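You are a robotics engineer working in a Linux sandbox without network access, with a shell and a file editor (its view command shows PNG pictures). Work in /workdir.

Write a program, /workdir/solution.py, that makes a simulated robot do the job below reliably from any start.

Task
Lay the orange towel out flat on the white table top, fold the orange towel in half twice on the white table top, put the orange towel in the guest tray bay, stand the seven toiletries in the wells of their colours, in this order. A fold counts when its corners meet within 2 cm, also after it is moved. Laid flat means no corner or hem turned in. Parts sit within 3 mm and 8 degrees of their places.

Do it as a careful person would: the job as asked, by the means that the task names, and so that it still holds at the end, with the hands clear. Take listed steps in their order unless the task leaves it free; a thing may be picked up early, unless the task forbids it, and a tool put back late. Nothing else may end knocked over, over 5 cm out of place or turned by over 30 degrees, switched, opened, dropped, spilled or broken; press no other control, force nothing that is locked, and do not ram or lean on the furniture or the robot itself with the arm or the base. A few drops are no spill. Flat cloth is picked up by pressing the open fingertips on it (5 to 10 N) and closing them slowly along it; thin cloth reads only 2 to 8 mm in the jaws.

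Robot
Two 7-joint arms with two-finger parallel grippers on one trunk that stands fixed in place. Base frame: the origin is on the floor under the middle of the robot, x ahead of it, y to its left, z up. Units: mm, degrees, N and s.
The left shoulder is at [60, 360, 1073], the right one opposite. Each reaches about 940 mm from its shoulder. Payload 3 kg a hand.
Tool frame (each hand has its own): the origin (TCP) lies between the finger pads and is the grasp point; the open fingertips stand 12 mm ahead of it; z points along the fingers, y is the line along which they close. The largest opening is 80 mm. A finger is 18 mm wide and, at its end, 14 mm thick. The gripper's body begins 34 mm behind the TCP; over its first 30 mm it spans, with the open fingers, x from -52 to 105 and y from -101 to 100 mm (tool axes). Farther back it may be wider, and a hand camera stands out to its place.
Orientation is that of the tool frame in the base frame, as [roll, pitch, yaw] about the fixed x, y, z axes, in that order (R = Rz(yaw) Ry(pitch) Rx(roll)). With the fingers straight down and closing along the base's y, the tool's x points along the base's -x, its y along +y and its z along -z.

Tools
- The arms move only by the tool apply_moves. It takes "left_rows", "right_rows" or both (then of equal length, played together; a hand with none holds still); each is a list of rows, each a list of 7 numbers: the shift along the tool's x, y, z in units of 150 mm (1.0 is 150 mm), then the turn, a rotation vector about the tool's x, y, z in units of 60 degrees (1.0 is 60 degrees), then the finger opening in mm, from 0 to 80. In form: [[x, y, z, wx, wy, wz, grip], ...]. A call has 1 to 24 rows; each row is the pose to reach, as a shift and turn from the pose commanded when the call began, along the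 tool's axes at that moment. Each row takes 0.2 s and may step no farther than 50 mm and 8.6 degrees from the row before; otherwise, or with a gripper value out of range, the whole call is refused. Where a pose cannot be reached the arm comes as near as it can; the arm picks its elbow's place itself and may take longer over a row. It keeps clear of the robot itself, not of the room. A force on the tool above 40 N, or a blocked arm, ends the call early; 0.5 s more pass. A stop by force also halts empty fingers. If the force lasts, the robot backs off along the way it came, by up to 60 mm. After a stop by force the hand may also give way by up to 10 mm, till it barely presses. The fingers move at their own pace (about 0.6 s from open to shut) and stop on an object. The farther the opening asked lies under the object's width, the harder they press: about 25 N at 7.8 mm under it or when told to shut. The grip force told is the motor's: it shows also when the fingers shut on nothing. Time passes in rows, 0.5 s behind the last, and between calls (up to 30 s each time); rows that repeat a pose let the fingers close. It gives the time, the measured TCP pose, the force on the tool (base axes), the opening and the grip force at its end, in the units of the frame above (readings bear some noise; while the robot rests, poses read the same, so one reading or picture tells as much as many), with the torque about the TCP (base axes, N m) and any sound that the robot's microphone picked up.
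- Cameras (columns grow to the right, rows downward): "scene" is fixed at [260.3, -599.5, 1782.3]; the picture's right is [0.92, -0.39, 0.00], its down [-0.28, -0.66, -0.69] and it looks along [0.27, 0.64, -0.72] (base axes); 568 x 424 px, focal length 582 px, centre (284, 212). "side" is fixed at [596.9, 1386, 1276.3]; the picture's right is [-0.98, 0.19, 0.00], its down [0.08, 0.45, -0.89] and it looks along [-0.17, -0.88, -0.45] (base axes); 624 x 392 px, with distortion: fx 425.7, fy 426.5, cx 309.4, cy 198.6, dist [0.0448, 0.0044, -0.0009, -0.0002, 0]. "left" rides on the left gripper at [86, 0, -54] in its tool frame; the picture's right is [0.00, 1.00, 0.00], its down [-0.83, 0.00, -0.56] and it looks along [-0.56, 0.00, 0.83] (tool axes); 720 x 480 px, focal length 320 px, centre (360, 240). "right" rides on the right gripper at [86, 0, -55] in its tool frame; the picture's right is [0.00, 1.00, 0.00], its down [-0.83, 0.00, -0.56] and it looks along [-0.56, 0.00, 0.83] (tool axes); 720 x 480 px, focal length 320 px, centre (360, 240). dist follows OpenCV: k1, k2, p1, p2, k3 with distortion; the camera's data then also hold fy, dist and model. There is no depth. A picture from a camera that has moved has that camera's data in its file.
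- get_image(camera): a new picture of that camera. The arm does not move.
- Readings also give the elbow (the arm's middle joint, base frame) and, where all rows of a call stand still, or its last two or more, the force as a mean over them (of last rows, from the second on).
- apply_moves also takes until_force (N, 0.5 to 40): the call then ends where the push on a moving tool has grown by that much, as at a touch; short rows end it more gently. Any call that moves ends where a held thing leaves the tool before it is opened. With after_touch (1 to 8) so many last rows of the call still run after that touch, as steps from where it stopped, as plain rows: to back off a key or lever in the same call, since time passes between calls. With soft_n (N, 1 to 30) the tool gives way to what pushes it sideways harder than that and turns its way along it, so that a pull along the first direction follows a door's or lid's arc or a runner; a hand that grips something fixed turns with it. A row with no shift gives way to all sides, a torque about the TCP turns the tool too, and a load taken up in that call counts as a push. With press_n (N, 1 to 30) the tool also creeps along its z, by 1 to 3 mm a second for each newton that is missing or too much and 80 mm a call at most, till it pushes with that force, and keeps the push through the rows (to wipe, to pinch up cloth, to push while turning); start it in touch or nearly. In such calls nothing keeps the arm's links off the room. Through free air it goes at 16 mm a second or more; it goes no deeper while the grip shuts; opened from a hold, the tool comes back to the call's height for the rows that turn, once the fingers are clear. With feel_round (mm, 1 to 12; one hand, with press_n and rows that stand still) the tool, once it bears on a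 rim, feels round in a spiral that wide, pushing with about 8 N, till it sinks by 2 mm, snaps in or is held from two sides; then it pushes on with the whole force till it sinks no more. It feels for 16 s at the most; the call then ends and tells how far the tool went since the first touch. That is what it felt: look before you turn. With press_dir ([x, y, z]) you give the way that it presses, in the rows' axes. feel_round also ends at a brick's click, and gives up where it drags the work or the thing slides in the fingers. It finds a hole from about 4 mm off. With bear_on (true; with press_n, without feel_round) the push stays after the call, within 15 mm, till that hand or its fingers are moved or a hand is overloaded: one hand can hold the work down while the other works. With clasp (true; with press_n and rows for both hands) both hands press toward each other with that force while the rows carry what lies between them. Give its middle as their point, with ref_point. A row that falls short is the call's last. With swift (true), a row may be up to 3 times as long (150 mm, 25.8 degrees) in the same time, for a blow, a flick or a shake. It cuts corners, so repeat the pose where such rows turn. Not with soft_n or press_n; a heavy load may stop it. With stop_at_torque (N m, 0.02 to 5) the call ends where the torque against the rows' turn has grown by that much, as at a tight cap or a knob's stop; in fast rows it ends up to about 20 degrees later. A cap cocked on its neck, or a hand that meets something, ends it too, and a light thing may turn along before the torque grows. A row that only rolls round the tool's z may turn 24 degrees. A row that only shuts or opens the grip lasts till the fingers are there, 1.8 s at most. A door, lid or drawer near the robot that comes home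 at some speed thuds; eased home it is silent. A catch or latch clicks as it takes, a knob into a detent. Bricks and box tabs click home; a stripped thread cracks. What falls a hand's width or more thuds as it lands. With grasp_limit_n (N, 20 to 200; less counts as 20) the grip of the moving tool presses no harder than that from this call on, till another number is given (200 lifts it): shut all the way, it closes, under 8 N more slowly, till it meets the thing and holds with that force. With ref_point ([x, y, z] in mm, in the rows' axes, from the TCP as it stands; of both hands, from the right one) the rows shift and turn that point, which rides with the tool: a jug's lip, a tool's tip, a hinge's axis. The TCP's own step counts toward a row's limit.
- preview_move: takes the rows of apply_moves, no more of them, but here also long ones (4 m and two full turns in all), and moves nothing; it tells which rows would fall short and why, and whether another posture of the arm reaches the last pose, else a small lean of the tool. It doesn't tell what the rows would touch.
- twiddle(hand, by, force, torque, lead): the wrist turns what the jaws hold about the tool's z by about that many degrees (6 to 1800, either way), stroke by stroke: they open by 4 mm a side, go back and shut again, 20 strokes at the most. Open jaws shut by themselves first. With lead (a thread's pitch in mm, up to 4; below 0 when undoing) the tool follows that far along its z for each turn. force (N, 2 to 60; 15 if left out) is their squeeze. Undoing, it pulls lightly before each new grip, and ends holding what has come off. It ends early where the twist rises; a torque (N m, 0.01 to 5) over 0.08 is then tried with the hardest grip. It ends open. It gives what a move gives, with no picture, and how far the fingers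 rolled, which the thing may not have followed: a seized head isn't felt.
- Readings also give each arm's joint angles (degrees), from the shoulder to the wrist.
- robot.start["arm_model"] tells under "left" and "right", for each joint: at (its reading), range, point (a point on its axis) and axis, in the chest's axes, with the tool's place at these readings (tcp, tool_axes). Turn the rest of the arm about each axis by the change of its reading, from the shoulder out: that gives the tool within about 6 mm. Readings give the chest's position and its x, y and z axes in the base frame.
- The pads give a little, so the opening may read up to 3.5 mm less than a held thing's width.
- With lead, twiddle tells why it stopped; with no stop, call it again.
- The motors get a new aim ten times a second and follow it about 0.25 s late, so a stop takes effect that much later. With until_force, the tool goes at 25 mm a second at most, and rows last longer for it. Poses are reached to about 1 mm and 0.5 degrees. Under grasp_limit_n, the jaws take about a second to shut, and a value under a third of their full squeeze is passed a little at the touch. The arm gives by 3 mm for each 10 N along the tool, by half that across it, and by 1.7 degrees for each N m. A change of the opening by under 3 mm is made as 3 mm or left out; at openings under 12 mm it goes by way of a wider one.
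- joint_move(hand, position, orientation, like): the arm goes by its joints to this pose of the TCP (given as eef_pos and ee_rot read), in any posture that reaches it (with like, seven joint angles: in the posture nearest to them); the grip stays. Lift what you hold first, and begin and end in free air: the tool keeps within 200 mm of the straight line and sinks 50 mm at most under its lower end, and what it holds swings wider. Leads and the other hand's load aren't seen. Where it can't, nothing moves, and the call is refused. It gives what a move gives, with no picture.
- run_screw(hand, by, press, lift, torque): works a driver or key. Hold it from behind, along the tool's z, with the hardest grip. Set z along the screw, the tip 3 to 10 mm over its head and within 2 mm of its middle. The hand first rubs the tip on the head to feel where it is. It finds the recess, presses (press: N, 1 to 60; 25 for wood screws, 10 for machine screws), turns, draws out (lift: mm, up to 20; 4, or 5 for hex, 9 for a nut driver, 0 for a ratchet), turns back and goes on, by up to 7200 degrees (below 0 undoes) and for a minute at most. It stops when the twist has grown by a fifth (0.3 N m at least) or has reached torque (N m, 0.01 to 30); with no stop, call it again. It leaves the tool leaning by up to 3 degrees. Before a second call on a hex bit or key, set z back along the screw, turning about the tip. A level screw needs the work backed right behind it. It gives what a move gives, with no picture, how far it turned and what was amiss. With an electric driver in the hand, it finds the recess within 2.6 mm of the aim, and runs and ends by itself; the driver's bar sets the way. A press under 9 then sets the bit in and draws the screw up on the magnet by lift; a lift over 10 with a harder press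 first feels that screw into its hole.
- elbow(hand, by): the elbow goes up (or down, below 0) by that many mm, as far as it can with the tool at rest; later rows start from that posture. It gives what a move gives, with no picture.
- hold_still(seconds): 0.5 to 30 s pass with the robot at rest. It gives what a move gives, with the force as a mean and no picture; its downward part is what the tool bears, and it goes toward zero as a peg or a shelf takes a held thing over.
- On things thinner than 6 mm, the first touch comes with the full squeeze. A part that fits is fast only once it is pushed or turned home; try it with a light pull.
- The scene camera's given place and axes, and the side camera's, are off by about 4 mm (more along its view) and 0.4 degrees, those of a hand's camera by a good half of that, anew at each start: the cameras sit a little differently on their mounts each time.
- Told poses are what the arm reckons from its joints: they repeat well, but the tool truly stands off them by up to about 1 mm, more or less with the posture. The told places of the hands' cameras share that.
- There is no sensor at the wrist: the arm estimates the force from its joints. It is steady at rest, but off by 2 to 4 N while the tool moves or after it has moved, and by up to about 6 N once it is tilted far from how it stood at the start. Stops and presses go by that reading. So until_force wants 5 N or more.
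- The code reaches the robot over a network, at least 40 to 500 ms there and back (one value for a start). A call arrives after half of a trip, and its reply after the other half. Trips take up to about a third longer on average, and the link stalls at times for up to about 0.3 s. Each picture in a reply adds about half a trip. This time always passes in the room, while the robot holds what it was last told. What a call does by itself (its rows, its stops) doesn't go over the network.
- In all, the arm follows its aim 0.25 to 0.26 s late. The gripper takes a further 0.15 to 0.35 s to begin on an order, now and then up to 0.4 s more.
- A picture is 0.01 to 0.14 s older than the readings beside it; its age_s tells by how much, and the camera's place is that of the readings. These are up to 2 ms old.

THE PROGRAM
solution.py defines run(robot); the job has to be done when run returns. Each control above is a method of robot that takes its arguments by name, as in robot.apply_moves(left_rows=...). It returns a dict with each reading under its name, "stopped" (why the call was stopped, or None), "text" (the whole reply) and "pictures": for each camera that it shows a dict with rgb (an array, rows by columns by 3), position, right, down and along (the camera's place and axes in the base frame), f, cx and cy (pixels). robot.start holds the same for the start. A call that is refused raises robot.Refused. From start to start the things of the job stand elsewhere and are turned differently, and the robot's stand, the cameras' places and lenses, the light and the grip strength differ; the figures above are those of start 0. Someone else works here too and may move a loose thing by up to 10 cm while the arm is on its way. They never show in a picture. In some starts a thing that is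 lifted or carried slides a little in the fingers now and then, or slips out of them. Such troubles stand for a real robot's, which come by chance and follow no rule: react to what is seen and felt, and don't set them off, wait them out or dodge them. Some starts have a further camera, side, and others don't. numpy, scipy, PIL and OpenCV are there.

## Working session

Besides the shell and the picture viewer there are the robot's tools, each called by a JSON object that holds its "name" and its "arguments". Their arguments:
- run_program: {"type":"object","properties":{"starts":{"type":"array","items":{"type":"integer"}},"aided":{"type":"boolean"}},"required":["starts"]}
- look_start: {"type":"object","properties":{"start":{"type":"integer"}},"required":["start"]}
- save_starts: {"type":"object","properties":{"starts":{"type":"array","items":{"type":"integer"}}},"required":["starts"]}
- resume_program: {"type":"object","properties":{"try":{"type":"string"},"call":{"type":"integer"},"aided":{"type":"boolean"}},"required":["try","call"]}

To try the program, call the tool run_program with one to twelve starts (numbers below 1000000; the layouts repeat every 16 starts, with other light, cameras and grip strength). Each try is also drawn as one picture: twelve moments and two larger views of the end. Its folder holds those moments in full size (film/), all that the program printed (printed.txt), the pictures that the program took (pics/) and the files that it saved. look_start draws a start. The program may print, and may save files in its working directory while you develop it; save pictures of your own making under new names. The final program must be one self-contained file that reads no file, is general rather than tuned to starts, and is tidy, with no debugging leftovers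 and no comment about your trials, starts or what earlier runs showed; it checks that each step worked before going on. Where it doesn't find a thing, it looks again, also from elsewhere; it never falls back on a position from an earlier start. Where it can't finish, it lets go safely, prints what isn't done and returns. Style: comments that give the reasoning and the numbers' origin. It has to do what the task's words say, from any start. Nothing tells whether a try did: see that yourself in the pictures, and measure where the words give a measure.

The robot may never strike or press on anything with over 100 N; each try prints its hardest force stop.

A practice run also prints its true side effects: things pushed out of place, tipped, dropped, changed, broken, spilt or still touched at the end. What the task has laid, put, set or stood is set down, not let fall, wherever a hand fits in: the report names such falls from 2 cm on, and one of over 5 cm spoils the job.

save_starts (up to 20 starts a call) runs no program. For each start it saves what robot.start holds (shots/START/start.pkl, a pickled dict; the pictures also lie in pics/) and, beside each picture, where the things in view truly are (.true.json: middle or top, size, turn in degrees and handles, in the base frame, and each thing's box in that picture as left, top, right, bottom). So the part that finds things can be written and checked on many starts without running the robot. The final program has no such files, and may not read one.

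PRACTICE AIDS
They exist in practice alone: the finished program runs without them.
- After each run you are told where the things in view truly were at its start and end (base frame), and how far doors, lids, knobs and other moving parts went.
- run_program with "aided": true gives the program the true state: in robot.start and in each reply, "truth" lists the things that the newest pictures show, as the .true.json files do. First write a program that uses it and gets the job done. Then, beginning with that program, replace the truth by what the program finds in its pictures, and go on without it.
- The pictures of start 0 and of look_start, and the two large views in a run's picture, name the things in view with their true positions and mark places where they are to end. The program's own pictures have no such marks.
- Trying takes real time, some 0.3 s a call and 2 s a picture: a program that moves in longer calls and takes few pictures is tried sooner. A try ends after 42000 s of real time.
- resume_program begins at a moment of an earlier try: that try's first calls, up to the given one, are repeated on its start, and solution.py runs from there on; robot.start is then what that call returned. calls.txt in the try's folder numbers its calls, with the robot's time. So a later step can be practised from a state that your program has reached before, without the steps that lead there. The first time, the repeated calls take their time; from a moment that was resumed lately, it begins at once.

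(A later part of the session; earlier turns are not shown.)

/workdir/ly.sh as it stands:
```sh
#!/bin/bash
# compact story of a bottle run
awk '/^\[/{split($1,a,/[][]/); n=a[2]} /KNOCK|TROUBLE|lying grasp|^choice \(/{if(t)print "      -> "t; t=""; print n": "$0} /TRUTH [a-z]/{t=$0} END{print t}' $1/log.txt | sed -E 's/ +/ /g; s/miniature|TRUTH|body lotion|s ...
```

```bash
cd /workdir && awk '/^\[18[1-9]\]/{p=1} /^\[216\]/{p=0} p' runs/057_start110/log.txt | grep -v "well " | cut -c1-210; awk '/^\[250\]/{p=1} /^\[262\]/{p=0} p' runs/057_start110/log.txt | grep -v "well " | cut -c1-210
```

```text
[181] apply 1s t=448.8  R [ 573.9 -414.7  895.3] [-180.   12.  -40.] F [ 0.7  0.9 -1.8] gap 38.0 [ -74   37   68  124  -33   57 -125] 
choice ('pink', 'right', 22) []
[182] apply 1s t=450.9  R [ 574.  -414.4  895.1] [-180.   12.  -40.] F [ 0.7  1.  -1.5] gap 38.0 [ -74   37   68  124  -33   57 -125] 
[183] apply 1s t=452.0  R [ 573.8 -415.   969.8] [180.  12. -40.] F [ 0.1  0.5 -2. ] gap 38.0 [ -82   32   80  122  -27   65 -128] 
[184] joint 3s t=455.9 {'hand': 'right', 'position': [487.55828400701654, -405.7593026277212, 1000.0], 'orientation': [180, 0, 180], 'like': [-6.108811145903025, -10, 0, 140, 0, 50, -6.108811145903025]} R [ 487
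[185] apply 2s t=459.2  R [ 800.9 -289.   860.9] [ 180.   22. -170.] F [ 0.9 -0.7 -0.3] gap 80.2 [-1 42  7 98 -5 19 -2] 
[186] get_i 1s t=None {'camera': 'right'} 
[187] apply 1s t=461.1  R [ 801.  -287.7  861.1] [-180.   22. -160.] F [ 0.  -0.7 -0.7] gap 52.1 [ -7  42  13  97  -6  20 -14] 
[188] apply 3s t=464.5 {'until_force': 6} R [ 824.  -287.5  799.1] [ 180.   22. -160.] F [ 0.7 -0.4  0.8] gap 52.1 [ -5  53  12  88  -6  19 -14] 
[189] apply 2s t=466.4  R [ 824.  -287.6  799. ] [-180.   22. -160.] F [ 0.8 -0.6  0.6] gap 31.2 [ -5  53  12  88  -6  19 -14] 
[190] apply 4s t=470.1  R [ 641.8 -334.1  860.2] [ 180.   22. -158.] F [ 1.2 -0.6 -0.9] gap 0.0 [-23  24  24 134  -3   4 -22] row 14 (right hand): the held thing left the tool
     TRUTH pink body lotion miniature [639.0, -322.0, 767.0] 71
[191] apply 1s t=471.9  R [ 641.9 -334.3  861.1] [ 180.   22. -158.] F [ 1.2 -0.4 -1.2] gap 79.8 [-24  23  24 134  -3   4 -22] 
[192] apply 1s t=473.8  R [ 641.7 -335.2  949.8] [ 180.   22. -158.] F [ 1.8 -1.8 -0.2] gap 79.8 [-33  11  35 134   6  16 -27] 
TROUBLE a bottle slipped in the fingers
[193] apply 2s t=477.2  R [ 442.5 -293.7  967.4] [180. -34. -90.] F [ 2.  -1.2 -1.8] gap 79.8 [-16 -13  38 148 -28  59 -51] 
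[194] get_i 1s t=None {'camera': 'right'} 
[195] apply 3s t=481.6  R [ 537.1 -439.9 1016.6] [180.   1. 180.] F [ 1.2 -0.4  0. ] gap 79.8 [-31  -8  21 136   4  51 -13] 
[196] get_i 1s t=None {'camera': 'right'} 
[197] apply 2s t=485.1  R [ 538.1 -218.6 1017.2] [-180.    1. -180.] F [0.3 0.1 0.1] gap 79.8 [-19  -6  35 133   4  51  13] 
[198] get_i 1s t=None {'camera': 'right'} 
[199] apply 2s t=488.9  R [ 537.7    1.1 1016.4] [-180.    1. -180.] F [ 1.2 -1.  -0.6] gap 79.8 [ -6  16  47 112 -15  57  47] 
[200] get_i 1s t=None {'camera': 'right'} 
[201] apply 3s t=493.5  R [ 433.8 -379.1 1054.2] [-180.  -26.  180.] F [ 1.7  2.  -1.7] gap 79.8 [-31 -14  27 132   4  86  -7] 
[202] get_i 1s t=None {'camera': 'right'} 
[203] apply 3s t=497.6  R [ 434.2  -89.  1054.2] [-180.  -26. -180.] F [ 0.7  1.7 -0.3] gap 79.8 [-14   0  44 119  13  84  26] 
[204] get_i 1s t=None {'camera': 'right'} 
[205] apply 2s t=501.0  R [ 577.8 -108.8  971.9] [ 180.   -9. -180.] F [ 1.2 -0.3 -2. ] gap 79.8 [-13  20  41 112 -10  62  32] 
[206] get_i 1s t=None {'camera': 'right'} 
[207] apply 3s t=504.8  R [ 576.9 -329.6  973.7] [ 180.   -9. -180.] F [ 0.2  0.  -2. ] gap 79.8 [-29   8  32 124  -4  59   6] 
[208] get_i 1s t=None {'camera': 'right'} 
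[209] apply 3s t=508.6  R [ 576.6 -528.7  973.7] [-180.   -9.  180.] F [ 0.2 -0.4 -1.8] gap 79.8 [-42  11  26 119  -9  60 -11] 
[210] get_i 1s t=None {'camera': 'right'} 
[211] apply 4s t=514.0  L [ 500.1  241.5 1086.1] [-180.  -14. -180.] F [-0.1  0.3  0.4] gap 80.2 [ 13  -8   0 124   4  78  13] 
[212] get_i 1s t=None {'camera': 'left'} 
choice None ['pink']
[213] apply 3s t=518.1  R [ 671.2 -337.6  908.1] [-180.  -32.  180.] F [ 0.3  2.2 -1. ] gap 79.8 [-17  45  26  78 -14  92  11] row 9 (right hand): the force on the tool passed its limit at 92 N (the readings ar
TROUBLE the arm was stopped: stopped in row 9 (right hand): the force on the tool passed its limit at 92 N (the readings are from after the stop); the commanded pose is now the measured one
[214] apply 3s t=522.2  R [ 440.9 -291.7  965.4] [-180.  -34.  -90.] F [ 0.  -0.9 -2.6] gap 79.8 [-20 -14  42 149 -27  58 -52] 
[215] get_i 1s t=None {'camera': 'right'} 
choice ('red', 'right', 30) ['pink']
[250] apply 1s t=602.3 {'until_force': 5} R [ 350.4 -420.7  838.2] [-180.  -15. -160.] F [-0.2  0.9 -1.6] gap 27.4 [-13  -5   3 166 -13  33 -18] 
     TRUTH white hand wash miniature [349.0, -421.0, 819.0] 0
[251] apply 1s t=603.1  R [ 350.4 -420.7  838.3] [-180.  -15. -160.] F [-0.2  0.8 -1.6] gap 27.4 [-13  -5   3 166 -13  33 -18] 
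[252] get_i 1s t=None {'camera': 'right'} 
[253] apply 1s t=604.6  R [ 351.9 -417.6  838. ] [-180.  -15. -160.] F [-0.2  0.4 -1.9] gap 27.4 [-13  -5   3 166 -13  33 -17] 
     TRUTH white hand wash miniature [350.0, -418.0, 819.0] 0
[254] apply 4s t=607.6 {'until_force': 5} R [ 351.8 -418.   804.2] [-180.  -15. -160.] F [ 0.6 -0.2 -1.5] gap 27.4 [-13   3   3 165 -18  26 -14] 
     TRUTH white hand wash miniature [350.0, -418.0, 785.0] 0
   short 0.3
[255] apply 2s t=609.1  R [ 351.7 -418.   805.6] [-180.  -15. -160.] F [ 1.2 -1.2 -0.7] gap 38.4 [-13   3   3 165 -18  27 -14] 
[256] apply 2s t=611.0  R [ 350.8 -417.7  894.4] [-180.  -15. -160.] F [ 1.2  0.9 -0.9] gap 38.4 [-11 -17   3 165  -9  45 -21] 
choice None ['pink']
[257] apply 3s t=615.2  R [ 648.5 -322.3  904.4] [ 179.  -33. -178.] F [-0.6 -0.3 -1.1] gap 80.2 [-4 39  9 84 -3 90  4] row 11 (right hand): the arm was blocked
TROUBLE the arm was stopped: stopped in row 11 (right hand): the arm was blocked; the commanded pose is now the measured one
[258] apply 3s t=619.1  R [ 439.9 -293.3  967.2] [180. -34. -90.] F [ 0.3 -2.3 -1.3] gap 80.2 [  3 -11  20 148 -32  61 -48] 
[259] get_i 1s t=None {'camera': 'right'} 
choice None ['pink']
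[260] apply 4s t=624.4  R [ 655.6 -311.9  910.7] [ 179.  -32. -174.] F [-1.4  0.9 -0.8] gap 80.2 [-2 40  8 83 -4 90  2] row 17 (right hand): the arm was blocked
TROUBLE the arm was stopped: stopped in row 17 (right hand): the arm was blocked; the commanded pose is now the measured one
[261] apply 3s t=628.3  R [ 440.7 -292.   966.9] [-180.  -34.  -90.] F [ 0.7  0.5 -2.3] gap 80.2 [  4 -11  19 148 -32  61 -48] 
```

View /workdir/runs/057_start110/film.png

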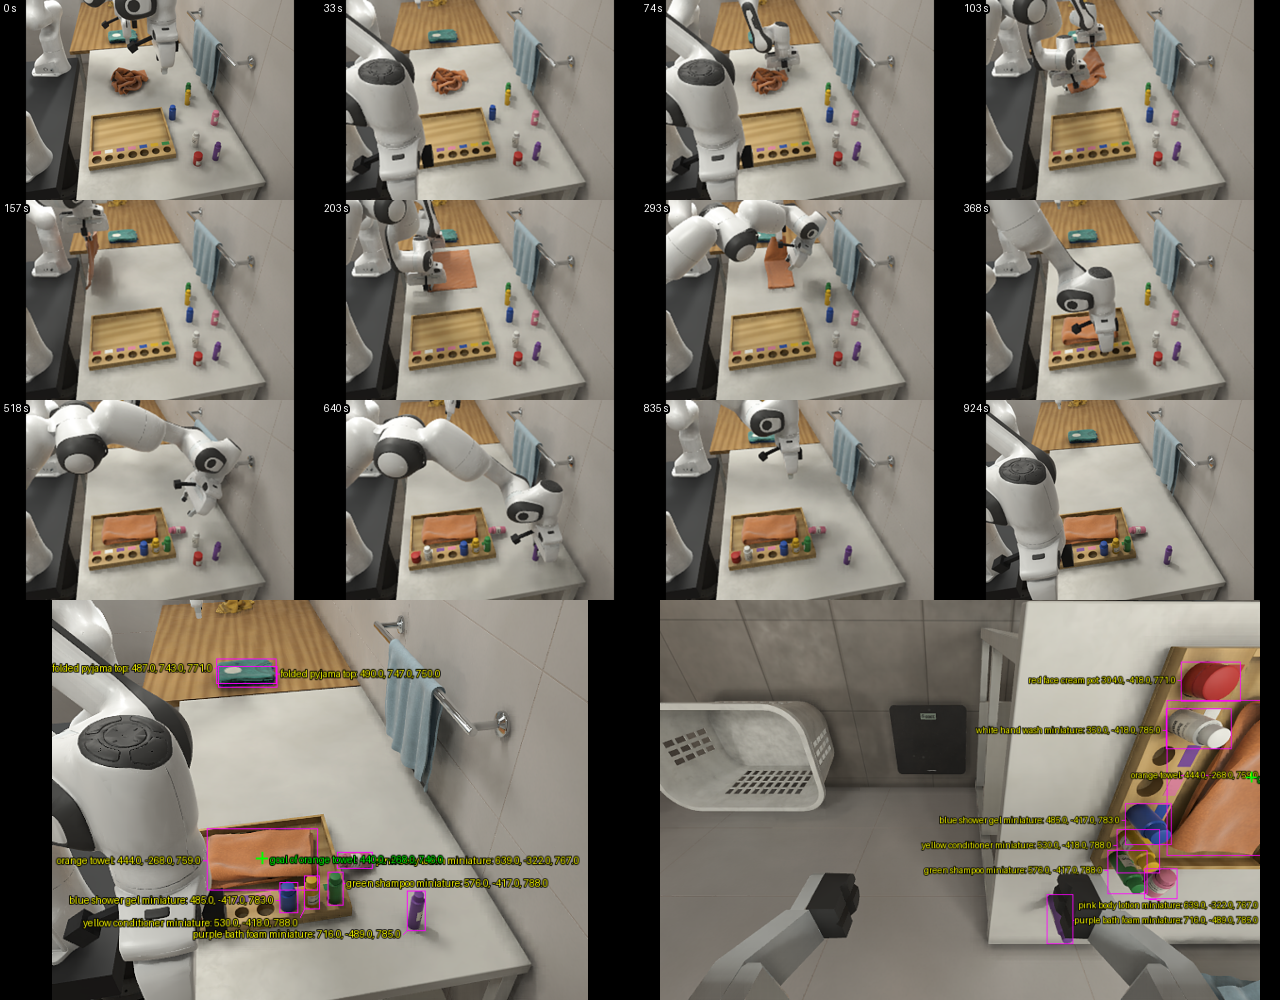

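```bash
cd /workdir && ./ly.sh runs/057_start111 | cut -c1-150 | tail -32; ./ly.sh runs/057_start104 | cut -c1-150; ./ly.sh runs/057_start107 | cut -c1-150; cat slips.py
```

```text
  ->  green   [793, 181, 782.0] 0
140: TROUBLE a layer slipped from the fingers
293: choice ('pink', 'right', 0) []  ->  pink   [491, -317, 784.0] 0
307: choice ('yellow', 'right', 0) []  ->  yellow   [580, -317, 788.0] 1
321: choice ('red', 'left', 0) []  ->  red  [356, -316, 915.0] 0
344: TROUBLE the red bottle did not go into its well  ->  red  [375, 63, 765.0] 0
352: choice ('red', 'right', -15) []  ->  red  [388, 47, 765.0] 0
360: TROUBLE a bottle slipped in the fingers
375: choice ('red', 'right', 12) []  ->  red  [355, -317, 772.0] 0
389: choice ('white', 'left', 0) []  ->  white   [401, -317, 785.0] 0
410: choice ('purple', 'right', 12) []  ->  purple   [523, -430, 785.0] 2
418: TROUBLE a bottle slipped in the fingers  ->  purple   [687, -418, 785.0] 2
425: choice ('purple', 'right', 0) []  ->  purple   [445, -318, 791.0] 0
441: choice ('blue', 'right', 22) []  ->  blue   [651, -627, 40.0] 90
450: TROUBLE a bottle slipped in the fingers  ->  green   [764, 153, 782.0] 0
518: choice ('green', 'right', 30) []
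  green   [626, -318, 789.0] 0

  ->  white   [795, -91, 779.0] 0
140: choice ('green', 'right', 0) []  ->  green   [626, -467, 788.0] 0
153: choice ('pink', 'right', 0) []  ->  pink   [491, -468, 783.0] 0
167: choice ('blue', 'right', 0) []  ->  blue   [535, -468, 783.0] 1
181: choice ('yellow', 'right', 12) []  ->  yellow   [580, -467, 788.0] 0
196: choice ('red', 'right', 22) []  ->  red  [476, -574, 765.0] 0
205: TROUBLE a bottle slipped in the fingers
222: choice ('red', 'right', -15) []  ->  red  [355, -468, 771.0] 0
235: choice ('white', 'right', 0) []  ->  white   [677, -567, 779.0] 0
244: TROUBLE a bottle slipped in the fingers
262: choice ('white', 'right', 12) []  ->  white   [400, -468, 785.0] 1
275: choice ('purple', 'right', 0) []
  purple   [445, -467, 791.0] 0

  ->  white   [764, -203, 779.0] 0
128: choice ('yellow', 'right', 0) []  ->  yellow   [581, -468, 788.0] 0
141: choice ('green', 'right', 0) []  ->  green   [626, -466, 788.0] 1
155: choice ('blue', 'right', 22) []  ->  blue   [746, -404, 756.0] 90
163: TROUBLE a bottle slipped in the fingers
173: lying grasp 15.77 0 right [ 735.9 -398.1 756.5 -23.1 0. -0. 48. ]  ->  blue   [766, -400, 756.0] 90
186: lying grasp 4.83 20 right [ 764.7 -408.1 756.5 84.8 1.8 19.9 48. ]  ->  blue   [767, -405, 756.0] 90
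195: TROUBLE a bottle slipped in the fingers
203: choice ('pink', 'right', 22) ['blue']  ->  pink   [489, -467, 783.0] 1
217: choice ('red', 'right', 12) ['blue']  ->  red  [588, -24, 765.0] 0
228: TROUBLE a bottle slipped in the fingers
248: choice ('red', 'right', -15) ['blue']  ->  red  [356, -468, 771.0] 0
263: choice ('white', 'right', 0) ['blue']  ->  white   [400, -468, 785.0] 1
277: choice ('purple', 'right', 0) ['blue']  ->  purple   [445, -467, 791.0] 0
297: lying grasp 4.91 20 right [ 766.9 -413.5 756.5 87.4 0.9 20. 48. ]  ->  blue   [764, -411, 777.0] 0
309: choice ('blue', 'right', 0) []
  blue   [535, -467, 784.0] 0

import glob,re,sys
for f in sorted(glob.glob('runs/*/log.txt')):
    L=open(f).read().split('\n'); ch=''
    for i,l in enumerate(L):
        if l.startswith('choice'): ch=l[7:40]
        if 'TROUBLE a bottle slipped' in l or ('TROUBLE' in l and 'slip' in l and 'towel' not in l and 'layer' not in l):
            seg=L[max(i-7,0):i]
            ev=[s for s in seg if 'left the' in s or 'passed its limit' in s]
            tr=[s.strip()[6:] for s in seg if 'TRUTH' in s]
            m=re.search(r'\[(\d+)\].*?[LR] \[(.*?)\] \[(.*?)\].*row (\d+)',ev[-1]) if ev else None
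            print(f[5:-8],ch,m.groups() if m else '', tr[-1:] )
```

```bash
cd /workdir && awk '/^\[321\]/{p=1} /^\[361\]/{p=0} p' runs/057_start111/log.txt | grep -v "^   well " | cut -c1-200; awk '/^\[44[1]\]/{p=1} /^\[452\]/{p=0} p' runs/057_start111/log.txt | grep -v "^   well " | cut -c1-200
```

```text
[321] apply 2s t=827.9  R [ 580.4 -316.2  896.3] [-180.    0.  180.] F [-0.5 -1.1 -1.2] gap 38.0 [  6  11  -1 133   0  36   5] 
choice ('red', 'left', 0) []
[322] apply 2s t=830.6  L [ 340.7  678.8 1020.3] [180.  -0. 180.] F [ 1.1 -0.6 -0.3] gap 78.4 [ 22 -44 -66 142 -44  67 -15] 
[323] apply 1s t=831.7  L [ 340.6  678.8 1020.3] [180.  -0. 180.] F [ 1.  -0.6 -0.3] gap 78.4 [ 22 -44 -66 142 -44  67 -15] 
[324] joint 1s t=833.0 {'hand': 'left', 'position': [364.05591591021545, 664.0559159102154, 1000.0], 'orientation': [180, 0, 180], 'like': [45.0, -10, 0, 140, 0, 50, 45.0]} L [364.1 664.  999.5] [ 180
[325] apply 3s t=836.6  R [ 339.9 -680.9 1019.5] [ 180.    0. -180.] F [-1.   1.   0.2] gap 80.0 [-20 -20 -28 145 -11  53 -40] 
[326] apply 4s t=841.7  L [698.7  50.8 862.7] [-180.   -0. -180.] F [1.8 0.3 0.6] gap 78.4 [ 51  48 -32  86  29  54  10] 
[327] get_i 1s t=None {'camera': 'left'} 
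[328] apply 1s t=843.6  L [698.9  52.9 862.9] [-180.    0. -180.] F [ 1.3  0.1 -0.1] gap 54.4 [ 51  48 -32  87  29  54  10] 
[329] apply 3s t=847.5 {'until_force': 6} L [698.9  53.4 786.8] [-180.    0. -180.] F [ 1.3 -0.5  0.1] gap 54.4 [ 48  55 -28  85  31  48   9] 
[330] apply 3s t=849.6  L [698.7  53.2 787.3] [-180.    0. -180.] F [2.9 0.4 2.5] gap 31.6 [ 48  55 -28  85  31  48   9] 
[331] apply 11s t=855.5  L [295.9 -77.  811.8] [-180.    0. -180.] F [ 0.5  0.9 -1. ] gap 31.6 [ 96  24 -31 136  29  26  41] 
     TRUTH red face cream pot [296.0, -77.0, 790.0] 0
[332] apply 7s t=859.3  L [ 355.1 -316.9  839.3] [-180.    0. -180.] F [ 0.8  0.  -1. ] gap 31.6 [ 85  54 -26  77  25  56  54] 
     TRUTH red face cream pot [356.0, -317.0, 817.0] 0
[333] apply 2s t=860.5 {'until_force': 5} L [ 355.  -316.8  831. ] [-180.    0. -180.] F [ 1.3 -0.6  0.4] gap 31.6 [ 85  54 -26  76  26  55  54] 
     TRUTH red face cream pot [355.0, -316.0, 809.0] 0
   short 37.7
[334] apply 2s t=861.8  L [ 355.3 -317.3  848.7] [-180.    0. -180.] F [ 1.2  0.8 -1.6] gap 31.6 [ 85  53 -26  77  25  56  54] 
     TRUTH red face cream pot [355.0, -317.0, 826.0] 0
[335] apply 1s t=862.8 {'until_force': 5} L [ 355.3 -317.2  848.4] [-180.    0. -180.] F [ 1.2  0.8 -1.6] gap 31.6 [ 85  53 -26  77  25  56  54] 
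   short 37.4
[336] apply 2s t=864.0  L [ 354.8 -317.3  866.5] [-180.    0. -180.] F [ 1.5  0.1 -1.9] gap 31.6 [ 87  52 -28  77  26  58  54] 
     TRUTH red face cream pot [355.0, -317.0, 844.0] 0
[337] apply 1s t=865.1 {'until_force': 5} L [ 354.9 -317.3  866.3] [-180.    0. -180.] F [ 1.6  0.2 -1.8] gap 31.6 [ 87  52 -28  77  26  58  54] 
   short 37.9
[338] apply 2s t=866.3  L [ 354.8 -317.1  884. ] [-180.    0. -180.] F [ 1.3  0.  -1.3] gap 31.6 [ 87  50 -29  77  25  60  54] 
     TRUTH red face cream pot [355.0, -317.0, 862.0] 0
[339] apply 1s t=867.4 {'until_force': 5} L [ 354.9 -317.   883.8] [-180.    0. -180.] F [ 1.2  0.  -1.2] gap 31.6 [ 87  50 -29  77  25  60  54] 
   short 37.5
[340] apply 2s t=868.6  L [ 355.7 -316.9  902. ] [-180.    0. -180.] F [ 0.5 -0.6 -2.1] gap 31.6 [ 87  48 -29  76  24  61  54] 
     TRUTH red face cream pot [356.0, -317.0, 880.0] 0
[341] apply 1s t=869.6 {'until_force': 5} L [ 355.6 -317.   901.5] [-180.    0. -180.] F [ 0.5 -0.6 -2.1] gap 31.6 [ 87  49 -29  76  24  61  54] 
   short 37.7
[342] apply 2s t=870.9  L [ 355.5 -316.7  919.8] [-180.    0. -180.] F [ 0.5 -0.4 -1.9] gap 31.6 [ 87  47 -29  76  24  63  55] 
     TRUTH red face cream pot [356.0, -317.0, 897.0] 0
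[343] apply 1s t=871.9 {'until_force': 5} L [ 355.4 -316.7  919.5] [-180.    0. -180.] F [ 0.5 -0.4 -1.9] gap 31.6 [ 87  47 -29  76  24  63  55] 
   short 38.0
[344] apply 2s t=873.1  L [ 355.6 -316.7  937.1] [-180.    0. -180.] F [ 1.   0.1 -1.9] gap 31.6 [ 87  46 -29  76  23  64  55] 
     TRUTH red face cream pot [356.0, -316.0, 915.0] 0
TROUBLE the red bottle did not go into its well
[345] apply 11s t=879.2  L [367.7  55.1 917.8] [-180.    0. -180.] F [ 0.9 -0.6 -0.9] gap 31.6 [ 95  -6 -51 150  -9  35  51] 
     TRUTH red face cream pot [368.0, 55.0, 896.0] 0
[346] apply 2s t=880.7  L [373.6  61.5 917.6] [-180.    0. -180.] F [ 0.7 -0.5 -0.4] gap 31.6 [ 94  -7 -51 150  -9  35  50] 
     TRUTH red face cream pot [373.0, 62.0, 896.0] 0
[347] apply 6s t=884.8 {'until_force': 5} L [374.1  61.3 870.1] [-180.    0. -180.] F [1.  0.7 0.2] gap 31.6 [ 94   5 -50 150   9  27  37] 
     TRUTH red face cream pot [374.0, 62.0, 848.0] 0
[348] apply 2s t=886.2  L [374.3  61.3 871. ] [-180.    0. -180.] F [ 0.6  0.7 -0.4] gap 43.6 [ 94   5 -50 150   8  27  38] 
     TRUTH red face cream pot [375.0, 63.0, 765.0] 0
[349] apply 2s t=888.2  L [374.1  61.2 960.8] [-180.    0. -180.] F [ 1.3  0.2 -1. ] gap 43.6 [ 92 -15 -49 148 -16  43  56] 
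[350] apply 4s t=892.2  L [ 340.3  680.1 1018.6] [-180.    0.  180.] F [ 1.6 -0.7 -0.5] gap 77.6 [ 32 -63 -70 140 -58  81  -6] 
[351] apply 3s t=896.1  R [ 489.8 -191.4  967.4] [180. -34. -90.] F [ 0.4  0.1 -0.4] gap 80.0 [ 13   4  19 130 -32  70 -40] 
[352] get_i 1s t=None {'camera': 'right'} 
choice ('red', 'right', -15) []
[353] apply 4s t=901.2  R [374.2  60.3 859.2] [-180.  -15. -180.] F [-0.6  0.5 -0.1] gap 80.0 [ 26  22  24 125   4  45  47] 
[354] get_i 1s t=None {'camera': 'right'} 
[355] apply 2s t=903.6  R [375.5  61.9 859.5] [-180.  -15. -180.] F [-0.3  0.1  0.2] gap 54.0 [ 26  22  24 125   3  45  47] 
[356] apply 3s t=907.5 {'until_force': 6} R [375.3  62.2 783.5] [-180.  -15. -180.] F [-0.4  0.2  0.5] gap 54.0 [ 29  32  21 124   0  36  48] 
[357] apply 2s t=908.9  R [375.4  62.1 783.5] [-180.  -15. -180.] F [-0.5  0.2  0.5] gap 32.4 [ 29  32  21 124   0  36  48] 
[358] apply 3s t=911.0  R [403.8  -0.4 813.1] [ 180.  -15. -180.] F [ 0.4  0.3 -0.2] gap 0.0 [ 22  24  21 130   2  38  40] row 6 (right hand): the held thing left the tool
     TRUTH red face cream pot [388.0, 47.0, 765.0] 0
[359] apply 2s t=913.0  R [404.1  -0.3 813.9] [-180.  -15. -180.] F [-1.  -0.2  0.7] gap 80.0 [ 22  24  21 130   2  39  41] 
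[360] apply 2s t=915.0  R [403.7  -0.7 903.2] [-180.  -15. -180.] F [-0.8 -2.4  0.5] gap 80.0 [ 20  12  24 130   7  50  39] 
TROUBLE a bottle slipped in the fingers
[441] apply 2s t=1112.7  R [ 445.6 -318.5  901.1] [180.   0. 140.] F [-1.8  0.5 -1.5] gap 34.8 [ 29  -9 -24 158  -8  30  52] 
choice ('blue', 'right', 22) []
[442] apply 5s t=1117.9  R [ 835.4 -143.9  858.7] [ 180.   22. -150.] F [-1.9  0.  -2. ] gap 79.6 [ 19  52  -6  77  18  31 -27] 
[443] get_i 1s t=None {'camera': 'right'} 
[444] apply 1s t=1119.8  R [ 837.  -140.5  859.4] [ 180.   22. -150.] F [-2.2  0.3 -1.4] gap 51.6 [ 20  53  -5  76  18  31 -27] 
[445] apply 3s t=1123.2 {'until_force': 6} R [ 858.7 -140.7  797.3] [ 180.   22. -150.] F [-1.7 -0.7  0.1] gap 51.6 [ 18  65  -4  64  18  32 -27] 
[446] apply 2s t=1124.6  R [ 858.5 -140.7  797.2] [ 180.   22. -150.] F [-1.6 -0.9 -0.1] gap 30.8 [ 18  65  -4  64  18  32 -27] 
[447] apply 9s t=1130.5  R [ 643.5 -424.8  834.1] [-180.   22.  179.] F [-2.2  1.  -0.2] gap 30.8 [  1  26  -2 130  37   2 -37] 
     TRUTH blue shower gel miniature [641.0, -425.0, 814.0] 0
[448] apply 4s t=1132.7  R [ 550.3 -355.1  866.1] [-180.   22.  154.] F [-1.4 -0.1 -1.4] gap 0.0 [ 62  20 -51 149  34   2   7] row 7 (right hand): the held thing left the tool
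     TRUTH blue shower gel miniature [690.0, -508.0, 756.0] 89
[449] apply 2s t=1134.8  R [ 550.3 -354.4  866.8] [-180.   22.  154.] F [-2.   1.5 -0.8] gap 80.0 [ 63  20 -52 149  34   2   8] 
     TRUTH blue shower gel miniature [651.0, -627.0, 40.0] 90
[450] apply 2s t=1136.8  R [ 549.9 -354.7  956.4] [-180.   22.  154.] F [-2.2  2.2 -2.2] gap 80.0 [106  21 -98 150  28  17  11] 
TROUBLE a bottle slipped in the fingers
[451] apply 1s t=1138.0  R [ 549.9 -354.8  956. ] [-180.   22.  154.] F [-2.1  1.9 -1.8] gap 80.0 [106  22 -98 150  28  17  11] 
```

```bash
cd /workdir && python3 slips.py | cut -c1-190 | tail -40
```

```text
027_start40 ('red', 'right', 22) [] ('84', ' 366.6 -443.   854.7', '-180.   22.  -42.', '23') ['red face cream pot [363.0, -365.0, 763.0] 90']
027_start42 ('pink', 'right', 12) [] ('42', ' 757.5 -351.1  828.5', '-180.   12. -168.', '9') ['pink body lotion miniature [779.0, -328.0, 756.0] 90']
028_start37 ('blue', 'right', 0) [] ('31', ' 546.9 -426.   810.1', '-180.    0. -147.', '6') ['blue shower gel miniature [616.0, -415.0, 777.0] 0']
028_start40 ('pink', 'right', 0) []  ['pink body lotion miniature [499.0, -461.0, 803.0] 0']
028_start40 ('red', 'right', 22) [] ('145', ' 365.  -472.   812.8', '180.  22. -30.', '4') ['red face cream pot [354.0, -467.0, 771.0] 0']
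029_start41 ('blue', 'right', 0) []  ['blue shower gel miniature [649.0, -488.0, 777.0] 1']
045_start76 ('red', 'right', 0) [] ('346', ' 740.4 -510.2  824.5', '180.   0. 167.', '17') ['red face cream pot [781.0, -479.0, 765.0] 0']
045_start78 ('green', 'right', 12) []  ['green shampoo miniature [681.0, -333.0, 788.0] 4']
045_start78 None [] ('290', ' 685.1 -487.9  819. ', '180.   0. 180.', '6') ['red face cream pot [690.0, -492.0, 765.0] 0']
045_start78 None [] ('290', ' 685.1 -487.9  819. ', '180.   0. 180.', '6') ['red face cream pot [690.0, -492.0, 765.0] 0']
052_start80 ('white', 'right', 0) [] ('202', ' 582.9 -175.5  821.7', '-180.    0. -169.', '14') ['white hand wash miniature [651.0, -155.0, 779.0] 0']
052_start80 ('white', 'left', 0) [] ('230', ' 515.3 -175.8  827.1', '-180.    0. -166.', '9') ['white hand wash miniature [582.0, -178.0, 779.0] 0']
052_start80 ('white', 'right', 12) []  ['white hand wash miniature [358.0, -75.0, 829.0] 23']
052_start89 ('purple', 'right', 0) [] ('226', ' 523.9 -524.1  825.8', '-180.    0.  159.', '12') ['purple bath foam miniature [593.0, -525.0, 785.0] 0']
054_start87 ('purple', 'right', 0) [] ('214', '773.  -76.8 827.2', '-180.   -0.  169.', '10') ['purple bath foam miniature [736.0, -37.0, 785.0] 0']
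054_start87 ('purple', 'right', 12) [] ('230', '730.8 -81.7 829.4', ' 180.   12. -179.', '6') ['purple bath foam miniature [733.0, -82.0, 785.0] 3']
054_start91 ('pink', 'right', 30) [] ('170', ' 827.6 -257.8  865.4', '-180.   30. -170.', '5') ['pink body lotion miniature [891.0, -271.0, 756.0] 90']
054_start91 ('red', 'right', -25) ['pink'] ('186', ' 724.5 -285.6  835. ', '-180.  -25. -104.', '14') ['red face cream pot [714.0, -255.0, 765.0] 0']
054_start91 ('red', 'right', -15) ['pink'] ('203', ' 547.1 -572.2  827.6', '180. -15. 145.', '8') ['red face cream pot [565.0, -570.0, 765.0] 0']
054_start91 ('red', 'right', 12) ['pink'] ('219', ' 395.7 -562.4  806.6', '-180.   12.  -98.', '11') ['red face cream pot [421.0, -575.0, 765.0] 0']
054_start91 ('red', 'right', 22) ['pink'] ('240', ' 416.9 -573.4  840.8', '-180.   21. -156.', '7') ['red face cream pot [416.0, -577.0, 765.0] 0']
055_start11 None []  ['purple bath foam miniature [734.0, -115.0, 785.0] 2']
055_start4 ('white', 'left', 22) ['pink', 'g ('117', ' 396.5 -318.7  845.8', '180.  22. 140.', '10') ['white hand wash miniature [405.0, -276.0, 785.0] 1']
055_start4 ('white', 'right', 0) ['pink', 'g ('137', ' 403.6 -277.7  846. ', ' 180.    0. -174.', '4') ['white hand wash miniature [408.0, -276.0, 785.0] 0']
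055_start4 None ['pink', 'yellow'] ('246', ' 767.1 -425.3  804.3', '180.   0. 129.', '9') ['pink body lotion miniature [757.0, -400.0, 756.0] 90']
055_start4 ('yellow', 'right', 0) ['pink']  ['yellow conditioner miniature [585.0, -413.0, 840.0] 9']
055_start4 ('yellow', 'right', 12) ['pink'] ('519', ' 687.3 -520.6  836.6', ' 180.   12. -174.', '4') ['yellow conditioner miniature [718.0, -516.0, 782.0] 0']
055_start7 None ['red', 'blue', 'green'] ('472', ' 785.8 -436.4  856.8', '-180.    0.  129.', '5') ['red face cream pot [783.0, -432.0, 757.0] 90']
055_start7 None ['red', 'green'] ('809', ' 488.  -465.4  866.1', '180.   0. 122.', '5') ['green shampoo miniature [503.0, -485.0, 754.0] 90']
056_start11  ('42', ' 403.  -584.2  804.5', '180.  -0. 180.', '24') ['red face cream pot [418.0, -589.0, 765.0] 0']
056_start4 ('white', 'left', 22) ['green', ' ('108', '789.6  53.  861.3', '180.  22.  90.', '4') []
057_start104 ('red', 'right', 22) [] ('203', ' 436.  -549.5  804.6', '-180.   22. -108.', '5') ['red face cream pot [476.0, -574.0, 765.0] 0']
057_start104 ('white', 'right', 0) [] ('242', ' 606.4 -576.6  822.1', '-180.    0. -166.', '4') ['white hand wash miniature [677.0, -567.0, 779.0] 0']
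057_start107 ('blue', 'right', 22) [] ('161', ' 766.9 -434.4  857.8', ' 180.   22. -180.', '10') ['blue shower gel miniature [746.0, -404.0, 756.0] 90']
057_start107 None ['blue'] ('193', ' 766.3 -411.4  794. ', ' 179.   17. -112.', '5') ['blue shower gel miniature [767.0, -405.0, 756.0] 90']
057_start107 ('red', 'right', 12) ['blue'] ('226', '524.5 -53.8 807.2', ' 180.   12. -121.', '19') ['red face cream pot [588.0, -24.0, 765.0] 0']
057_start110 ('pink', 'right', 22) [] ('190', ' 641.8 -334.1  860.2', ' 180.   22. -158.', '14') ['pink body lotion miniature [639.0, -322.0, 767.0] 71']
057_start111 ('red', 'right', -15) [] ('358', '403.8  -0.4 813.1', ' 180.  -15. -180.', '6') ['red face cream pot [388.0, 47.0, 765.0] 0']
057_start111 ('purple', 'right', 12) []  ['purple bath foam miniature [523.0, -430.0, 785.0] 2']
057_start111 ('blue', 'right', 22) [] ('448', ' 550.3 -355.1  866.1', '-180.   22.  154.', '7') ['blue shower gel miniature [651.0, -627.0, 40.0] 90']
```

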